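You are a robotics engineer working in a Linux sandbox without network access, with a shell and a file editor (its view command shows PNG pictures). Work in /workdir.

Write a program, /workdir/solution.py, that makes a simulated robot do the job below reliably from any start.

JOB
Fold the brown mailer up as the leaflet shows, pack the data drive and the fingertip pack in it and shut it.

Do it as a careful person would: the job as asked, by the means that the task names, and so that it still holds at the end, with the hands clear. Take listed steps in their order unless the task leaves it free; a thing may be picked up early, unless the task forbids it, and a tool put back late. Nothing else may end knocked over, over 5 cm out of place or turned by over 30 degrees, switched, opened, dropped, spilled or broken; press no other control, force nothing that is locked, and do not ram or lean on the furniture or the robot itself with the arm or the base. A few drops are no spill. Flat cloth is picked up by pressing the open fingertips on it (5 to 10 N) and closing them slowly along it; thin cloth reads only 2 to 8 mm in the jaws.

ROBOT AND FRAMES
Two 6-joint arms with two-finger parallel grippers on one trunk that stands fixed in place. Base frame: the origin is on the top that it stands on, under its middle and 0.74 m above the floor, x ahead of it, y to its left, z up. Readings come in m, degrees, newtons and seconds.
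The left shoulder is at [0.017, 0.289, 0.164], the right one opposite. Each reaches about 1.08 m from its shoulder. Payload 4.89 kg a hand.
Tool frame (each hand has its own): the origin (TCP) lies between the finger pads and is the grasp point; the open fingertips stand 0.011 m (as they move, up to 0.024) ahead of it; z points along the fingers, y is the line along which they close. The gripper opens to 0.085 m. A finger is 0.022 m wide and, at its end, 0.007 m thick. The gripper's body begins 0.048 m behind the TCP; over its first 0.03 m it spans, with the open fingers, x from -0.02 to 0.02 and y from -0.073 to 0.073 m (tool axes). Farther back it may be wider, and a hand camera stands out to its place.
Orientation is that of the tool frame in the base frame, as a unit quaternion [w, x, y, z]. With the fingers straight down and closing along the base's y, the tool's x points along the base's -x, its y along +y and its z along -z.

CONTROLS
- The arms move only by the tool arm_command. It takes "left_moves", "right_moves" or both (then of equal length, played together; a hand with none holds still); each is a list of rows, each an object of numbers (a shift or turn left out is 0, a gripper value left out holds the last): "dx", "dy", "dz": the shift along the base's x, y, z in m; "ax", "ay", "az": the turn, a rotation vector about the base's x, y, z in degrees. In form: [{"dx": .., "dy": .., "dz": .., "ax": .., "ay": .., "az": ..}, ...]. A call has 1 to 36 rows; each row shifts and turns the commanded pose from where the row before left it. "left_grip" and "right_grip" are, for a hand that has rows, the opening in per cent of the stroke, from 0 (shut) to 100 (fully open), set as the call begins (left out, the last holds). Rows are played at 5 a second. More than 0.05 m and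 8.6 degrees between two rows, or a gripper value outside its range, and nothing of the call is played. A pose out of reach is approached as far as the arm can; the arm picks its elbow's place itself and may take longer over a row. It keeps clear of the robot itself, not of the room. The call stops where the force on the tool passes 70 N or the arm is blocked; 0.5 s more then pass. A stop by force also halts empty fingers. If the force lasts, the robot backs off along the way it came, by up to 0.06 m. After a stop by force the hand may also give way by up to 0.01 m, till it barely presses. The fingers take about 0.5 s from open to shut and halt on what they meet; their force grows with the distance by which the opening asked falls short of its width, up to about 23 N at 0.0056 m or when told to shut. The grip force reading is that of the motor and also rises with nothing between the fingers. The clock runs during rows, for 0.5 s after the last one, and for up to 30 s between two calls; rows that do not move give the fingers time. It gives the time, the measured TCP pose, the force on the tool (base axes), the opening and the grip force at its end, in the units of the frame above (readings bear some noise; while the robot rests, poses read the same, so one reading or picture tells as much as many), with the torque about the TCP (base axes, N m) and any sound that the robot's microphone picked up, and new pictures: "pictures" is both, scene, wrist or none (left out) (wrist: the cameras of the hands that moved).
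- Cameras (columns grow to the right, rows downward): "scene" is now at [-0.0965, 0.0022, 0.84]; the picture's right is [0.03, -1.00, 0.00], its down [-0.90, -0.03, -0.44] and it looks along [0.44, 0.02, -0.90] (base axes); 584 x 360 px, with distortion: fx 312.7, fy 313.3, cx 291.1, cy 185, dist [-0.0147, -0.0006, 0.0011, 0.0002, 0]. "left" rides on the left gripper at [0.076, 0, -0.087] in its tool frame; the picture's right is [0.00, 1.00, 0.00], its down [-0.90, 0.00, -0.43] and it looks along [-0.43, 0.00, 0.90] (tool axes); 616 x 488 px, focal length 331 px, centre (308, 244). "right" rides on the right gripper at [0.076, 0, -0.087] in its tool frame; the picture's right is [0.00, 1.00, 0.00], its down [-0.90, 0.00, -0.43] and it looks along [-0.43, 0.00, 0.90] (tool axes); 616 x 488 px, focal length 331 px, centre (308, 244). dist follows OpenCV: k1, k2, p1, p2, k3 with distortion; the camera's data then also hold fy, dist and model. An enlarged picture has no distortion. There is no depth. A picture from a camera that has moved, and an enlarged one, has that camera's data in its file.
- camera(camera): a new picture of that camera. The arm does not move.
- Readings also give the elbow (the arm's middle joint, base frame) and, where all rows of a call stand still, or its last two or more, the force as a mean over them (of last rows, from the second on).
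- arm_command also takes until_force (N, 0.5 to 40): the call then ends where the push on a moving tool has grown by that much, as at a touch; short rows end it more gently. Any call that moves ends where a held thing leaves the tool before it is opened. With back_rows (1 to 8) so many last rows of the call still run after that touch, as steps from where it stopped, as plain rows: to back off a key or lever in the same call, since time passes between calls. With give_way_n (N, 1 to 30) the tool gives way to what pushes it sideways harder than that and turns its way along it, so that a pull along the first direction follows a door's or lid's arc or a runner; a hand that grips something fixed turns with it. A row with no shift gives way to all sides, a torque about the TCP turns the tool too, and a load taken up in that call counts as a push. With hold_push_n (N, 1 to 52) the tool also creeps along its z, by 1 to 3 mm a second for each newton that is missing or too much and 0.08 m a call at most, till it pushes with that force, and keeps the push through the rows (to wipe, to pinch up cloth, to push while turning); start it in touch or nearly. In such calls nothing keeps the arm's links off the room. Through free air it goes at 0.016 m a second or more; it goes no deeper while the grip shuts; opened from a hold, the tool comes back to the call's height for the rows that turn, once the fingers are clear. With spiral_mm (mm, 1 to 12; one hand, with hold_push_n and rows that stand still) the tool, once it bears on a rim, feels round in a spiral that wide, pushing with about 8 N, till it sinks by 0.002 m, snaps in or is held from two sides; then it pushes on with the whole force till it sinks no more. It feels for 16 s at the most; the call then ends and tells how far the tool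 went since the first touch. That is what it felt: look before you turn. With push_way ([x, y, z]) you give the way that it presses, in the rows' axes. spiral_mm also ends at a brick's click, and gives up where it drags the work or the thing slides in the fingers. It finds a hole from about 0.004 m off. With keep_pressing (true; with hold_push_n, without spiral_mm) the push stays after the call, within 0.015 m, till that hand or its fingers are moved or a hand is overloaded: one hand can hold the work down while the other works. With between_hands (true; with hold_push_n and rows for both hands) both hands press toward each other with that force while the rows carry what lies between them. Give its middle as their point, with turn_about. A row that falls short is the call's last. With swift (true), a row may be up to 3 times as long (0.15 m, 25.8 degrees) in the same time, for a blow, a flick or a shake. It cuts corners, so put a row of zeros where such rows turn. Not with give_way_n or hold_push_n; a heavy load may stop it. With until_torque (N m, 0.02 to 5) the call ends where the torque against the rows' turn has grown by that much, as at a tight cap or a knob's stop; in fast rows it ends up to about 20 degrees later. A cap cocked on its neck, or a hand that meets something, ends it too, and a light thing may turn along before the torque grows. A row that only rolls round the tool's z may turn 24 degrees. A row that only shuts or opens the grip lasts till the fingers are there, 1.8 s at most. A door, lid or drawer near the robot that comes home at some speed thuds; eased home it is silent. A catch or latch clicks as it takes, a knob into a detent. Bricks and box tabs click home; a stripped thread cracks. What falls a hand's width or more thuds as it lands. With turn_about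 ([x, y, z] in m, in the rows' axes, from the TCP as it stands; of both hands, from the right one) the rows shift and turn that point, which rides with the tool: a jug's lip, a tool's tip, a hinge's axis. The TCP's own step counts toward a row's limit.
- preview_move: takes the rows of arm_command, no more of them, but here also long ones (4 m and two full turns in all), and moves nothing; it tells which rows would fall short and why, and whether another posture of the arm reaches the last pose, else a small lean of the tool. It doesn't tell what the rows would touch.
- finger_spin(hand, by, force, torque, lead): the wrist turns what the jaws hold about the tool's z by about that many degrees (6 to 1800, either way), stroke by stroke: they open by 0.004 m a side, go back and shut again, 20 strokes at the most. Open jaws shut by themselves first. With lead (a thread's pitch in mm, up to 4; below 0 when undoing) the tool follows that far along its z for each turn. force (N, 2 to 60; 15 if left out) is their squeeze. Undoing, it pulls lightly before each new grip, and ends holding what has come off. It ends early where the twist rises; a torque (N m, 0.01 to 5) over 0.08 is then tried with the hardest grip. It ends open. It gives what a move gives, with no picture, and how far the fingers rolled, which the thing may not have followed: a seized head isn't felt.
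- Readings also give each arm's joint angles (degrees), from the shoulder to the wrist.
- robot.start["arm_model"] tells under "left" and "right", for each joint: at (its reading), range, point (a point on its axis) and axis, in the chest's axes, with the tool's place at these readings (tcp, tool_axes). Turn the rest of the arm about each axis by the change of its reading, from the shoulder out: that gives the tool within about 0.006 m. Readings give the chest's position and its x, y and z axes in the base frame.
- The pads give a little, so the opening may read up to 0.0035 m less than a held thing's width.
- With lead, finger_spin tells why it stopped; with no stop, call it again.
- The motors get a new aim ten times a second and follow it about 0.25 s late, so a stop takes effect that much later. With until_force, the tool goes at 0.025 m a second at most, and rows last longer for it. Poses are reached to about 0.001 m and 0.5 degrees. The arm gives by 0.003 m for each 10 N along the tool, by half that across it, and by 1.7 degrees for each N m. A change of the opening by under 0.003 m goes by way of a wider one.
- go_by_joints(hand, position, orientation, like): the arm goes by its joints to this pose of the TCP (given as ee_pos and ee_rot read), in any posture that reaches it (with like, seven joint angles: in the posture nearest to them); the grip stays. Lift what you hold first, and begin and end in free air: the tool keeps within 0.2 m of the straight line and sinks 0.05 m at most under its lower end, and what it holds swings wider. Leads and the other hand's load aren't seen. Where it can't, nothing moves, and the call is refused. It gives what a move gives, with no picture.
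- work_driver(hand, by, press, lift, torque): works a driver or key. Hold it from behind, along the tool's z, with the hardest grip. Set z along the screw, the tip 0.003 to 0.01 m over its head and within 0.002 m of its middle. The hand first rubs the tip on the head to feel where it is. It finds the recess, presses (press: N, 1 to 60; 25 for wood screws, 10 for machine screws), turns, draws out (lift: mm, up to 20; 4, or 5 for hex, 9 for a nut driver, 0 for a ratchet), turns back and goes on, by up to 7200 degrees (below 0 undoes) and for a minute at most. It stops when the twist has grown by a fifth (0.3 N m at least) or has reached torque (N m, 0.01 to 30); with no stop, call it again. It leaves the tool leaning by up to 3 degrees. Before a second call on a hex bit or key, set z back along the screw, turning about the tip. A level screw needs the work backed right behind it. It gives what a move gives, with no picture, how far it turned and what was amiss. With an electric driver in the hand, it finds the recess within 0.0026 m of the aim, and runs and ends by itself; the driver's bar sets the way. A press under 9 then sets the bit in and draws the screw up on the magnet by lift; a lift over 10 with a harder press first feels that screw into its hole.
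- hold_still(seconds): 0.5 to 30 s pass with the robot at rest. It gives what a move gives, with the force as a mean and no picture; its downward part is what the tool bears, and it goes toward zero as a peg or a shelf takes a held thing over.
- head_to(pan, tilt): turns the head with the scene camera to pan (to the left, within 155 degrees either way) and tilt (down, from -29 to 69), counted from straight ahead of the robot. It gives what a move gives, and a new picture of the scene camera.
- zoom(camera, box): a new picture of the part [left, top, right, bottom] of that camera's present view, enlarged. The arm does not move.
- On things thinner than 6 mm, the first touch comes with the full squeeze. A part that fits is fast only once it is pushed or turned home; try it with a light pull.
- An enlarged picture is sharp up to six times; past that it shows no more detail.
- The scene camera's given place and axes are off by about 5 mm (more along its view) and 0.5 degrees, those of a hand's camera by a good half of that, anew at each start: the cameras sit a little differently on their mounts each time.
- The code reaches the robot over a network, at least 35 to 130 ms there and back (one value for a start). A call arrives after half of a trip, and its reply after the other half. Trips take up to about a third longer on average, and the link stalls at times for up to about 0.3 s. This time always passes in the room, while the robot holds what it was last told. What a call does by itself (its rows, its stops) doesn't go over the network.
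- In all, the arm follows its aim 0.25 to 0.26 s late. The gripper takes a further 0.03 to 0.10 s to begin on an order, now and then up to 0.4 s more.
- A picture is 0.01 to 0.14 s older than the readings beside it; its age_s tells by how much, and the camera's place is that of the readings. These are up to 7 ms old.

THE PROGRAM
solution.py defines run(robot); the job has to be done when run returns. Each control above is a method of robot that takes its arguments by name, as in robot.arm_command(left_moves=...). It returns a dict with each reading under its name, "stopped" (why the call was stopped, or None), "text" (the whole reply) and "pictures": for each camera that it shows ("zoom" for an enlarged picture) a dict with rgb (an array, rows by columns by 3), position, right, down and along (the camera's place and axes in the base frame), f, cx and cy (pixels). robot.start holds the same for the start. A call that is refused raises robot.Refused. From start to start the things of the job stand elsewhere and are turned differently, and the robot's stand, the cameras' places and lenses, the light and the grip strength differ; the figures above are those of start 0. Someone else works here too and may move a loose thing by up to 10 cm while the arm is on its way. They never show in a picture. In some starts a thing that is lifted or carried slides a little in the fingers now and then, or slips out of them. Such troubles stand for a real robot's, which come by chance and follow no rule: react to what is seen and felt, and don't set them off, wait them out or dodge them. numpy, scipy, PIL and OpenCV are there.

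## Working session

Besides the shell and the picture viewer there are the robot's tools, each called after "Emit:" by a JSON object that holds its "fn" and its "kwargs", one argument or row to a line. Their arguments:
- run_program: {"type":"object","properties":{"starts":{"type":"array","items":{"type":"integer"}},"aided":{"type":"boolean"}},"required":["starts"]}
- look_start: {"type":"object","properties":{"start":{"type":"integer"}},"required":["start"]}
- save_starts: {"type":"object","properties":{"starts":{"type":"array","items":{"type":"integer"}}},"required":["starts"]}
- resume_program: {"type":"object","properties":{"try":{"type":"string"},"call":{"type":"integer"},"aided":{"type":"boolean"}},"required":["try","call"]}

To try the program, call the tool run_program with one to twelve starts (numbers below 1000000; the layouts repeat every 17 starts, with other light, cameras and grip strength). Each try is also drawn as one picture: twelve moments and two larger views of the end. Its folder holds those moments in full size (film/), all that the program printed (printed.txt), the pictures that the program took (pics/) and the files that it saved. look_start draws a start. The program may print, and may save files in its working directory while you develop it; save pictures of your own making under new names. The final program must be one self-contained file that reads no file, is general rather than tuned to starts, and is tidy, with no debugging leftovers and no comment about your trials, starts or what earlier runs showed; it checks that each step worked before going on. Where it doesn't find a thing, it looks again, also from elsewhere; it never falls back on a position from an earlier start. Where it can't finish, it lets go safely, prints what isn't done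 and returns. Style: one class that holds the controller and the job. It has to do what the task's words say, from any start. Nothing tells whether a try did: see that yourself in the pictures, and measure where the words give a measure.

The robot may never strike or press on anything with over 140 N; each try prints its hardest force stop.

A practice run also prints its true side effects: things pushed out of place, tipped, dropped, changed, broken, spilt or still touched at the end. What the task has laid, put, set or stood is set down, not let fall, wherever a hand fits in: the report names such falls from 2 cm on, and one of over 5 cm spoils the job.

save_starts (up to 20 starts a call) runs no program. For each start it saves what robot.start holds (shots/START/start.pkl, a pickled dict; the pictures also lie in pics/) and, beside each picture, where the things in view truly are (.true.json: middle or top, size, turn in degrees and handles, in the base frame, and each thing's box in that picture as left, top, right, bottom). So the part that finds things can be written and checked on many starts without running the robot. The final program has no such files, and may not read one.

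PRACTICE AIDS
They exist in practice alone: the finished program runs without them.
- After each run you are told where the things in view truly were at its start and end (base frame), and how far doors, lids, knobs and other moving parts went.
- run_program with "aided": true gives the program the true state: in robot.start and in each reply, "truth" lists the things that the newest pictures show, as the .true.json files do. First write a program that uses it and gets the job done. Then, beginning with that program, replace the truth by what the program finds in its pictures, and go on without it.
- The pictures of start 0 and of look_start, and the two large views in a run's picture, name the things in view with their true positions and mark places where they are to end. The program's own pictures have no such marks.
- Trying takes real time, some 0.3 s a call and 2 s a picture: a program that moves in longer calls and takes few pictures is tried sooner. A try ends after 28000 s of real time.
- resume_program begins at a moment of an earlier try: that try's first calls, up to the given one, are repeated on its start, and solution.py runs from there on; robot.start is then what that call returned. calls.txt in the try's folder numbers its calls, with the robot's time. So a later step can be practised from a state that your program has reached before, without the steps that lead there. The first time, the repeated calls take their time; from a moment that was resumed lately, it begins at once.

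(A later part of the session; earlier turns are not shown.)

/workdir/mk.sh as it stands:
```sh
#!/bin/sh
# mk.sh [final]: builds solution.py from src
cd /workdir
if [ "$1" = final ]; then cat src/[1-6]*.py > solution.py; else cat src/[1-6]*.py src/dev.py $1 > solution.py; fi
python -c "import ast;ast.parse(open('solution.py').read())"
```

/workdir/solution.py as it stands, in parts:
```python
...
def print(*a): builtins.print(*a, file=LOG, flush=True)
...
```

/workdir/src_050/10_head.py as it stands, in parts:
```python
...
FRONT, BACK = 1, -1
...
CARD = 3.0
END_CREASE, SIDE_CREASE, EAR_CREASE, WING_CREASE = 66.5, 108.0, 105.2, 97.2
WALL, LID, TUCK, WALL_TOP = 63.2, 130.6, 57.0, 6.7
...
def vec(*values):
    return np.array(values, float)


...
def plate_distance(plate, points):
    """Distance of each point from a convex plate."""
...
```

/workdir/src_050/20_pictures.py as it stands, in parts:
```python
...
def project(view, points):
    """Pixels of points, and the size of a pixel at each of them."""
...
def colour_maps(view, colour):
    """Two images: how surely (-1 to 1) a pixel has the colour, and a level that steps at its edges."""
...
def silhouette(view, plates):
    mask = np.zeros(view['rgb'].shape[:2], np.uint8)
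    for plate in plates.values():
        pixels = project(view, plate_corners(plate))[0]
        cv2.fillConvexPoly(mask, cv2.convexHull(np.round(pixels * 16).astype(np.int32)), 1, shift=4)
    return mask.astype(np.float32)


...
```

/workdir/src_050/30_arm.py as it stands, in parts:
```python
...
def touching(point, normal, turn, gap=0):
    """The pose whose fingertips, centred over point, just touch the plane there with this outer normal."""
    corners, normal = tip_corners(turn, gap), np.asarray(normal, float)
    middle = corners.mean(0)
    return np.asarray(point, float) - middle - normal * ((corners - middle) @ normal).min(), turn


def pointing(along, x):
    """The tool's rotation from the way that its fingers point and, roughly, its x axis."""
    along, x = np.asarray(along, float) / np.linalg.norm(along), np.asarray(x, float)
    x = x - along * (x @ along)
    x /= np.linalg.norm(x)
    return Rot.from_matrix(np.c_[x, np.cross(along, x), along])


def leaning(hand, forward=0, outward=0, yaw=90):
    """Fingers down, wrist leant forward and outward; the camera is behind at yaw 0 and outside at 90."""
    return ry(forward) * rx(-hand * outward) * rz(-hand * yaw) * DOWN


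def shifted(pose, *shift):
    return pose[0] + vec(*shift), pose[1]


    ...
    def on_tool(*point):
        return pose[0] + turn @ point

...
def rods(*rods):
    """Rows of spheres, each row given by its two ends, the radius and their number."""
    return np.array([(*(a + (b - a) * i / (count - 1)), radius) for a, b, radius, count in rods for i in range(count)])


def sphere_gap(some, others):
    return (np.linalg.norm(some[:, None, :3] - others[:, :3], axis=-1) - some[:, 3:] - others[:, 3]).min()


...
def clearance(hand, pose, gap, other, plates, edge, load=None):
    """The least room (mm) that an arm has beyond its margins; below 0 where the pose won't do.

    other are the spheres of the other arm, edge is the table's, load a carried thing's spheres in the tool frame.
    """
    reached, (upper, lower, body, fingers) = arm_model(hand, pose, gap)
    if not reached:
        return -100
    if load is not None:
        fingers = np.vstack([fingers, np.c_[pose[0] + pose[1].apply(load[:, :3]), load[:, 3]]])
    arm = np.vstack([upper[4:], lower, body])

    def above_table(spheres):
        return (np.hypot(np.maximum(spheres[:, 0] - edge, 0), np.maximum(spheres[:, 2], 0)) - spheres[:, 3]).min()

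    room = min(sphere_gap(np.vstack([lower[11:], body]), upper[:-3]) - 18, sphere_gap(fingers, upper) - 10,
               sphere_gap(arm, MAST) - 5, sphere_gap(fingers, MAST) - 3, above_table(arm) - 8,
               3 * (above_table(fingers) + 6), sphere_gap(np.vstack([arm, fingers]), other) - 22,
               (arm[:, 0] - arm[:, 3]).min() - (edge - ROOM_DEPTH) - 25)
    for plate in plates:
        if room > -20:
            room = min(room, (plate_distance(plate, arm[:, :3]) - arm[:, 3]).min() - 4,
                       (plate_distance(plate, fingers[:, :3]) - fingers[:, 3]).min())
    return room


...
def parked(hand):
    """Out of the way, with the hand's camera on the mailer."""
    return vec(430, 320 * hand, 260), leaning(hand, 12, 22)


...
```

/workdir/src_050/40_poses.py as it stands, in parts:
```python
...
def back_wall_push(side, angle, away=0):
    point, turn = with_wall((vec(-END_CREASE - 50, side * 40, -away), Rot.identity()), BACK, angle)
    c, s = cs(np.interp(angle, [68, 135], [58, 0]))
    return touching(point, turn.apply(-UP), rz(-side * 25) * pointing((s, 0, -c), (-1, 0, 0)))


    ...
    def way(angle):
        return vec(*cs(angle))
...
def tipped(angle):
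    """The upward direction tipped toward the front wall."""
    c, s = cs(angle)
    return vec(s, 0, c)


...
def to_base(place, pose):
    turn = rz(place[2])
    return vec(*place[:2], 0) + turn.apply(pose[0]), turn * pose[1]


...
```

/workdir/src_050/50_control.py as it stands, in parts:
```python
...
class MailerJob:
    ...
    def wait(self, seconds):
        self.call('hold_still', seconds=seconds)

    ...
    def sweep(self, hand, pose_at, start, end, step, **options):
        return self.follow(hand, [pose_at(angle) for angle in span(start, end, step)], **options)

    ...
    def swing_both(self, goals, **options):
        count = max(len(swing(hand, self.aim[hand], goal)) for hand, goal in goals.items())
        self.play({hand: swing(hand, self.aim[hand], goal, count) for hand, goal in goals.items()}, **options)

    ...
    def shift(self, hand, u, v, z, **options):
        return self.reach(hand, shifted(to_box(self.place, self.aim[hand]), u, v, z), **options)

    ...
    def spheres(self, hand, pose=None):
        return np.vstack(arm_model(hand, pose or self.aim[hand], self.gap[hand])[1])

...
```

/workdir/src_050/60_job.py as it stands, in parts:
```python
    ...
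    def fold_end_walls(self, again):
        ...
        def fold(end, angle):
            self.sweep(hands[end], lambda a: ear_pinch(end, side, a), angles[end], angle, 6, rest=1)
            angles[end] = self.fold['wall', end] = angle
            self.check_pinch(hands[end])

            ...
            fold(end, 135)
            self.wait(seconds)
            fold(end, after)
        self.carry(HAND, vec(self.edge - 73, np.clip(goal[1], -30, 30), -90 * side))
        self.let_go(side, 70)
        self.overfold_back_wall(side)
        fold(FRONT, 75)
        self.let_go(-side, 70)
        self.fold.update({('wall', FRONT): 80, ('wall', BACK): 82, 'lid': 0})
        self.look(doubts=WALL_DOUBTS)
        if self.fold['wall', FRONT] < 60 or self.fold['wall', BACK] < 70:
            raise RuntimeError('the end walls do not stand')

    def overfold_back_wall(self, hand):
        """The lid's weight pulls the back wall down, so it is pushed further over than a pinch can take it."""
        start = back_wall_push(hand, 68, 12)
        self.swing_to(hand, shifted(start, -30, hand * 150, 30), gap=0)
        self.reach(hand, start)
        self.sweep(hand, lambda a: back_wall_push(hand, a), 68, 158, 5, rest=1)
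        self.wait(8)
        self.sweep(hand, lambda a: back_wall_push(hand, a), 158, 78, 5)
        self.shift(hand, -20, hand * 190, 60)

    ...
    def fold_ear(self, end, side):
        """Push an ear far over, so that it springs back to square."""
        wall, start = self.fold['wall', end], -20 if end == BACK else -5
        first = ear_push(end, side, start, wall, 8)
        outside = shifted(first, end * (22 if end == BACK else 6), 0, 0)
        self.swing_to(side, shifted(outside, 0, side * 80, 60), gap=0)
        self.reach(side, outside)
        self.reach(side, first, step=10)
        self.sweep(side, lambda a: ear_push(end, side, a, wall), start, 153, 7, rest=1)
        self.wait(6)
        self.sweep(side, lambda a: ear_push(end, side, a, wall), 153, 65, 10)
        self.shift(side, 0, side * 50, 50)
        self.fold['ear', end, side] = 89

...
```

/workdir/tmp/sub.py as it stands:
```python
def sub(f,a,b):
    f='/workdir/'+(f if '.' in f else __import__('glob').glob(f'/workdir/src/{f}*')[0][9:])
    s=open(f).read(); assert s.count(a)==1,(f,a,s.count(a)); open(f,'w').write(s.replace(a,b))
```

```bash
cd /workdir; python - <<'E'
exec(open('tmp/sub.py').read())
sub('60','''        """The lid's weight pulls the back wall down, so it is pushed further over than a pinch can take it."""
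''','''        """The lid's weight pulls the back wall down, so it is pushed further over than a pinch can take it.

        The hard last part of the push goes straight down, so that the mailer doesn't slide away from it.
        """
''')
sub('60','''        self.sweep(hand, lambda a: back_wall_push(hand, a), 68, 158, 5, rest=1)
        self.wait(8)
        self.sweep(hand, lambda a: back_wall_push(hand, a), 158, 78, 5)
''','''        self.sweep(hand, lambda a: back_wall_push(hand, a), 68, 138, 5)
        self.shift(hand, 0, 0, -24.5, step=4, rest=1)
        self.wait(8)
        self.sweep(hand, lambda a: back_wall_push(hand, a), 143, 78, 5)
''')
sub('60',"self.fold.update({('wall', FRONT): 80, ('wall', BACK): 82, 'lid': 0})","self.fold.update({('wall', FRONT): 80, ('wall', BACK): 85, 'lid': 0})")
sub('60',"-20 if end == BACK else -5","-25 if end == BACK else -5")
sub('30','''    arm = np.vstack([upper[4:], lower, body])
''','''    arm = np.vstack([upper[4:], lower, body])
    whole = np.vstack([arm, fingers])
    margins = np.repeat([16, 4, 0], [len(arm) - len(body), len(body), len(fingers)])
''')
sub('30',"sphere_gap(np.vstack([arm, fingers]), other) - 22","sphere_gap(whole, other) - 22")
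sub('30','''            room = min(room, (plate_distance(plate, arm[:, :3]) - arm[:, 3]).min() - 4,
                       (plate_distance(plate, fingers[:, :3]) - fingers[:, 3]).min())
''','''            room = min(room, (plate_distance(plate, whole[:, :3]) - whole[:, 3] - margins).min())
''')
E
nproc; (for g in "0 1 2 3" "4 5 6 7" "8 9 10 11" "12 13 14 15 16"; do FAST=1 python dry2.py $g > "tmp/d_${g%% *}.txt" 2>&1 & done; wait); cat tmp/d_0.txt tmp/d_4.txt tmp/d_8.txt tmp/d_12.txt | grep -v "^   wall" | cut -c1-330; sed -n 1,40p dry3.py
```

```text
2
0 438 [309. -43.  25.] side -1 y 30 n43 way []; d:R(30, 180, 0, 0)t0->[339. -35.   0.]; f:L(25, 180, 0, 0)t0->[339.  35.   0.] 237 calls 593s cpu 17 
1 438 [269. 108. -14.] side 1 y -30 n57 way []; f:L(45, 0, 0, 0)t180->[300. 405.   0.]; d:R(25, 180, 0, 0)t0->[339. -35.   0.]; f:L(25, 180, 0, 0)t0->[339.  35.   0.] 253 calls 623s cpu 19 
2 438 [ 278. -135.  -26.] side -1 y 30 n78 way []; d:R(25, 180, 0, 0)t0->[339. -35.   0.]; f:L(25, 180, 0, 0)t180->[339.  35.   0.] 241 calls 605s cpu 19 
3 338 [184. -84. -10.] side 1 y -90 n48 way []; d:R(25, 180, 0, 0)t0->[239. -35.   0.]; f:L(25, 0, 0, 0)t180->[239.  35.   0.] 236 calls 587s cpu 24 
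4 438 [297. 178. -30.] side 1 y -30 n57 way []; d:R(10, 0, 0, 0)t0->[ 300. -405.    0.]; d:R(25, 180, 0, 0)t0->[339. -35.   0.]; f:L(25, 180, 0, 0)t180->[339.  35.   0.] 253 calls 629s cpu 25 
5 388 [227.  51.  18.] side -1 y 90 n47 way []; d:R(30, 180, 0, 0)t0->[289. -35.   0.]; f:L(30, 180, 0, 0)t180->[289.  35.   0.] 237 calls 599s cpu 23 
6 388 [261. -47. -20.] side 1 y -90 n42 way []; d:R(25, 180, 0, 0)t180->[289. -35.   0.]; f:L(40, 180, -16, 0)t0->[289.  35.   0.] 237 calls 602s cpu 35 
7 388 [250.  56.  12.] side -1 y 90 n46 way []; d:R(25, 180, 0, 0)t180->[ 300. -405.    0.]; d:R(25, 180, 0, 0)t0->[289. -35.   0.]; f:L(25, 180, 0, 0)t0->[289.  35.   0.] 253 calls 633s cpu 77 
8 388 [213. -11. -18.] side -1 y 30 n64 way []; d:R(48, 0, 18, 0)t180->[ 300. -405.    0.]; d:R(25, 180, 0, 0)t0->[289. -35.   0.]; f:L(25, 180, 0, 0)t180->[289.  35.   0.] 254 calls 630s cpu 22 
9 438 [278. -25. -11.] side -1 y 30 n60 way []; f:L(35, 0, 18, 0)t180->[300. 405.   0.]; d:R(25, 180, 0, 0)t0->[339. -35.   0.]; f:L(25, 180, 0, 0)t0->[339.  35.   0.] 253 calls 621s cpu 21 
10 388 [240. -12.  -8.] side 1 y -90 n52 way ['f']; f:L(25, 0, 0, 0)t180->[300. 405.   0.]; d:R(25, 180, 0, 0)t180->[289. -35.   0.]; f:L(25, 180, 0, 0)t0->[289.  35.   0.] 252 calls 622s cpu 23 
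11 338 [170.  -1. -11.] side -1 y 60 n63 slide way []; f:L(25, 180, 0, 0)t180->[276. 405.   0.]; d:R(25, 0, 0, 0)t180->[239. -35.   0.]; f:L(25, 180, 0, 0)t0->[239.  35.   0.] 253 calls 625s cpu 72 
12 438 [277. -54.  10.] side 1 y -30 n58 way []; d:L(55, 0, 0, 0)t0aside[ 600. -200.  400.]->[ 300. -405.   25.]; f:L(48, 0, 18, 0)t0->[300. 405.   0.]; d:R(25, 180, 0, 0)t0->[339. -35.   0.]; f:L(25, 180, 0, 0)t0->[339.  35.   0.] 267 calls 652s cpu 23 
13 388 [251.  -4. -20.] side 1 y -90 n47 way []; d:R(45, 0, 0, 0)t0->[ 300. -405.    0.]; d:R(25, 180, 0, 0)t0->[289. -35.   0.]; f:L(25, 180, 0, 0)t0->[289.  35.   0.] 251 calls 622s cpu 24 
14 388 [258.  24.  16.] side -1 y 90 n46 way []; d:R(25, 180, 0, 0)t0->[289. -35.   0.]; f:L(25, 180, 0, 0)t180->[289.  35.   0.] 235 calls 581s cpu 22 
15 438 [281.   9.  28.] side -1 y 30 n41 way []; d:R(25, 180, 0, 0)t0->[339. -35.   0.]; f:L(35, 180, -8, 0)t0->[339.  35.   0.] 237 calls 593s cpu 18 
16 388 [255. -44.  12.] side -1 y 30 n49 way []; d:R(25, 180, 0, 0)t0->[289. -35.   0.]; f:L(25, 180, 0, 0)t0->[289.  35.   0.] 238 calls 597s cpu 20 
"""random layouts with one random disturbance: python dry3.py from to"""
exec(open('dry2.py').read().split("if __name__")[0])
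import io,contextlib
class D3(Dry):
    def attempt(s,t,step,n): return MailerJob.attempt(s,t,step,min(n,3))
    def look(s,*a,**k):
        if all(s.gap[h]>0 for h in HAND) or not s.fold.get(('wall',1)):
            s.k-=1
            if s.k==0:
                while True:
                    a_,r=s.rng.uniform(0,360),s.rng.uniform(30,100); d=vec(*(r*np.array(cs(a_))),s.rng.uniform(-15,15)); p=s.place+d
                    pl=mailer_plates(p,s.fold)
                    if p[0]<s.edge-45 and min((plate_distance(q,MAST[:2,:3])-50).min() for q in pl.values())>0: break
                s.place=p; s.notes.append(f'MOVED to {p} in '+[f.name for f in traceback.extract_stack() if f.filename=='job' and f.name!='check_place'][-1]); return 50
        return 0
def layout(seed):
    rng=np.random.default_rng(seed); i=int(rng.integers(17)); E=EE[i]
    while True:
        p=vec(E-rng.uniform(125,175),np.clip(rng.normal(0,80),-180,180),rng.uniform(-30,30)); pl=mailer_plates(p,{})
        if min((plate_distance(q,MAST[:1,:3])-50).min() for q in pl.values())>-200: break
    items=[]
    for n,sg in zip(ITEMS,(-1,1)):
        while True:
            q=vec(rng.uniform(40,E-95),p[1]+sg*rng.uniform(250,420),rng.uniform(-180,180)); rim=rz(q[2]).apply(ring(*ITEMS[n][0][:2],2))+vec(*q[:2],0)
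            if min(plate_distance(x,rim).min() for x in pl.values())>15 and np.hypot(rim[:,0]-60,rim[:,1]-420*sg).min()>100 and np.hypot(q[0]-60,q[1]-420*sg)>138: break
        items.append(q)
    j=D3(i,items,p); j.rng=rng; j.k=int(rng.integers(1,26)); return j
if __name__=='__main__':
  for seed in range(int(sys.argv[1]),int(sys.argv[2])):
    t0=time.time(); j=layout(seed); p=j.place.copy(); it=[x.copy() for x in j.items.values()]
    with contextlib.redirect_stdout(io.StringIO()) as o: j.run()
    msg=[l for l in o.getvalue().split('\n') if l and 'not where it was' not in l and 'is folded' not in l]
    bad={w:sorted(b-{'left hits tuck','right hits tuck'} if 'fold_wing' in w else b) for w,b in j.bad.items()}; bad={w:b for w,b in bad.items() if b}; wall=[(m,w) for w,m in j.wall.items() if m<20]
    print(seed,'BAD' if msg or bad or wall else 'ok',j.edge,p,*it,'; '.join(j.notes) if msg or bad or wall else '',f'cpu {time.time()-t0:.0f}',*sorted(set(msg)),bad or '',wall or '',flush=True)
```

```bash
cd /workdir; awk 'length>120 {print FILENAME":"FNR": "length": "$0}' src/[1-6]*.py; ./mk.sh final; python - <<'E'
import ast,re
s=open('solution.py').read(); t=ast.parse(s)
names=[n.name for n in ast.walk(t) if isinstance(n,(ast.FunctionDef,ast.ClassDef))]
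names+=[x.id for n in t.body if isinstance(n,ast.Assign) for x in ast.walk(n.targets[0]) if isinstance(x,ast.Name)]
print([n for n in names if len(re.findall(r'\b'+n+r'\b',s))<2])
for f in ast.walk(t):
    if isinstance(f,ast.FunctionDef):
        used={x.id for x in ast.walk(f) if isinstance(x,ast.Name) and isinstance(x.ctx,ast.Load)}
        stored={x.id for x in ast.walk(f) if isinstance(x,ast.Name) and isinstance(x.ctx,ast.Store)}|{a.arg for a in f.args.args}
        u=stored-used-{'_','self'}
        if u: print(f.name,u)
E
python -m pyflakes solution.py 2>&1 | head; grep -n "#" solution.py | cut -c1-140
```

```text
src/20_pictures.py:158: 123:     return sum((silhouette(view, plates) * colour_maps(view, 'brown')[0]).sum() * project(view, plates['floor'][1])[1] ** 2
src/30_arm.py:117: 124:                    (on_tool(80, 0, -98), on_tool(45, 0, -112), 21, 2), (on_tool(-42, 0, -92), on_tool(-42, 0, -110), 20, 2))
src/30_arm.py:118: 124:     fingers = rods(*[(on_tool(0, s * (half + 3), tip - 10), on_tool(0, s * (half + 22), tip - 55), 11, 6) for s in (1, -1)])
src/30_arm.py:182: 123:     detours += [[shifted(middle, x, hand * y, z)] for x, y, z in ((60, 0, 40), (130, 0, 60), (60, 0, 160), (200, 60, 160))]
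src/30_arm.py:184: 130:     detours += [[(vec(x, hand * y, z), parked(hand)[1])] for x, y, z in itertools.product((400, 520), (0, 150, -150), (200, 330))]
src/40_poses.py:16: 122:     pose = vec(end * (END_CREASE + 46), side * 154, CARD / 2), pointing((-c * end, -s * side, 0), (s * end, -c * side, 0))
src/40_poses.py:85: 125:     return touching(point, normal, leaning(side, np.interp(angle, [15, 115], [0, 34]), np.interp(angle, [30, 130], [0, 15])))
src/40_poses.py:108: 122:     point = vec(-66, 0, CARD / 2 + WALL) + np.interp(lid, [73, 81], [92, 100]) * tipped(lid) + CARD / 2 * tipped(lid - 90)
src/60_job.py:175: 123:         """Which side's ears to hang over the table's edge, the blank's places on its way there, and the things in the way.
src/60_job.py:191: 123:                     room = min(room, clearance(hand, fingers[hand], 0, self.spheres(-hand, fingers[-hand]), [], self.edge))
src/60_job.py:244: 130:         self.swing_both({hand: to_base(self.place, (vec(end * 150, side * 200, 180), pointing((0, -0.4 * side, -1), (end, 0, 0))))
src/60_job.py:252: 130:             return {hand: to_base(self.place, ear_pinch(end, side, max(angles[end], least), away)) for end, hand in hands.items()}
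['__init__']
python3.13: No module named pyflakes
22:# The blank: thickness, and where its creases lie.
28:# The opening of the jaws that puts one finger on the tuck flap and the other over the lid.
31:# How far the room's wall, which the elbows could reach, lies behind the table's front edge.
34:# The things to pack: length, width and height inside any bevel, their colour, and their width in the jaws.
38:# ---------------------------------------------------------------- geometry
168:# ---------------------------------------------------------------- pictures
169:# A view is a dict: camera, position, axes (right, down, along as columns), focal, centre, dist,
170:# rgb (the table is white at 1) and clear (0 where the robot is in the way).
428:# ---------------------------------------------------------------- arm and gripper
649:# ---------------------------------------------------------------- hand poses on the mailer (box frame)
776:# ---------------------------------------------------------------- the controller and the job
798:    # ------------------------------------------------------------ moving
920:    # ------------------------------------------------------------ finding ways
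962:    # ------------------------------------------------------------ looking
1093:    # ------------------------------------------------------------ moving the things
1248:    # ------------------------------------------------------------ the flat blank and its end walls
1386:    # ------------------------------------------------------------ the side walls
1524:    # ------------------------------------------------------------ the lid
1635:    # ------------------------------------------------------------ the whole job
```

```bash
cd /workdir; python - <<'E'
exec(open('tmp/sub.py').read())
sub('20','''    return sum((silhouette(view, plates) * colour_maps(view, 'brown')[0]).sum() * project(view, plates['floor'][1])[1] ** 2
               for view in views) / 100
''','''    return sum((silhouette(view, plates) * colour_maps(view, 'brown')[0]).sum()
               * project(view, plates['floor'][1])[1] ** 2 for view in views) / 100
''')
sub('30','''                   (on_tool(80, 0, -98), on_tool(45, 0, -112), 21, 2), (on_tool(-42, 0, -92), on_tool(-42, 0, -110), 20, 2))
    fingers = rods(*[(on_tool(0, s * (half + 3), tip - 10), on_tool(0, s * (half + 22), tip - 55), 11, 6) for s in (1, -1)])
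''','''                   (on_tool(80, 0, -98), on_tool(45, 0, -112), 21, 2),
                   (on_tool(-42, 0, -92), on_tool(-42, 0, -110), 20, 2))
    fingers = rods(*[(on_tool(0, s * (half + 3), tip - 10), on_tool(0, s * (half + 22), tip - 55), 11, 6)
                     for s in (1, -1)])
''')
sub('30','''[[shifted(middle, x, hand * y, z)] for x, y, z in''','''[[shifted(middle, x, hand * y, z)]
                for x, y, z in''')
sub('30','''parked(hand)[1])] for x, y, z in''','''parked(hand)[1])]
                for x, y, z in''')
sub('40','''    pose = vec(end * (END_CREASE + 46), side * 154, CARD / 2), pointing((-c * end, -s * side, 0), (s * end, -c * side, 0))
''','''    tool = pointing((-c * end, -s * side, 0), (s * end, -c * side, 0))
    pose = vec(end * (END_CREASE + 46), side * 154, CARD / 2), tool
''')
sub('40','''    return touching(point, normal, leaning(side, np.interp(angle, [15, 115], [0, 34]), np.interp(angle, [30, 130], [0, 15])))
''','''    tool = leaning(side, np.interp(angle, [15, 115], [0, 34]), np.interp(angle, [30, 130], [0, 15]))
    return touching(point, normal, tool)
''')
sub('40','''    point = vec(-66, 0, CARD / 2 + WALL) + np.interp(lid, [73, 81], [92, 100]) * tipped(lid) + CARD / 2 * tipped(lid - 90)
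''','''    radius = np.interp(lid, [73, 81], [92, 100])
    point = vec(-66, 0, CARD / 2 + WALL) + radius * tipped(lid) + CARD / 2 * tipped(lid - 90)
''')
sub('60',"the blank's places on its way there, and the things in the way.","the blank's places on its way there, and what is in the way.")
sub('60','''                    room = min(room, clearance(hand, fingers[hand], 0, self.spheres(-hand, fingers[-hand]), [], self.edge))
''','''                    other = self.spheres(-hand, fingers[-hand])
                    room = min(room, clearance(hand, fingers[hand], 0, other, [], self.edge))
''')
sub('60','''        self.swing_both({hand: to_base(self.place, (vec(end * 150, side * 200, 180), pointing((0, -0.4 * side, -1), (end, 0, 0))))
                         for end, hand in hands.items()})
''','''        above = {hand: (vec(end * 150, side * 200, 180), pointing((0, -0.4 * side, -1), (end, 0, 0)))
                 for end, hand in hands.items()}
        self.swing_both({hand: to_base(self.place, pose) for hand, pose in above.items()})
''')
sub('60','''max(angles[end], least), away)) for end, hand in hands.items()}''','''max(angles[end], least), away))
                    for end, hand in hands.items()}''')
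E
awk 'length>120 {print FILENAME":"FNR": "length}' src/[1-6]*.py; ./mk.sh; FAST=1 python dry2.py 3 | cut -c1-250; (FAST=1 nohup python dry3.py 300 345 > tmp/d3_a.txt 2>&1 &)
```

```text
3 338 [184. -84. -10.] side 1 y -90 n48 way []; d:R(25, 180, 0, 0)t0->[239. -35.   0.]; f:L(25, 0, 0, 0)t180->[239.  35.   0.] 236 calls 587s cpu 10 
   wall [(78, 'shut_lid')]
```

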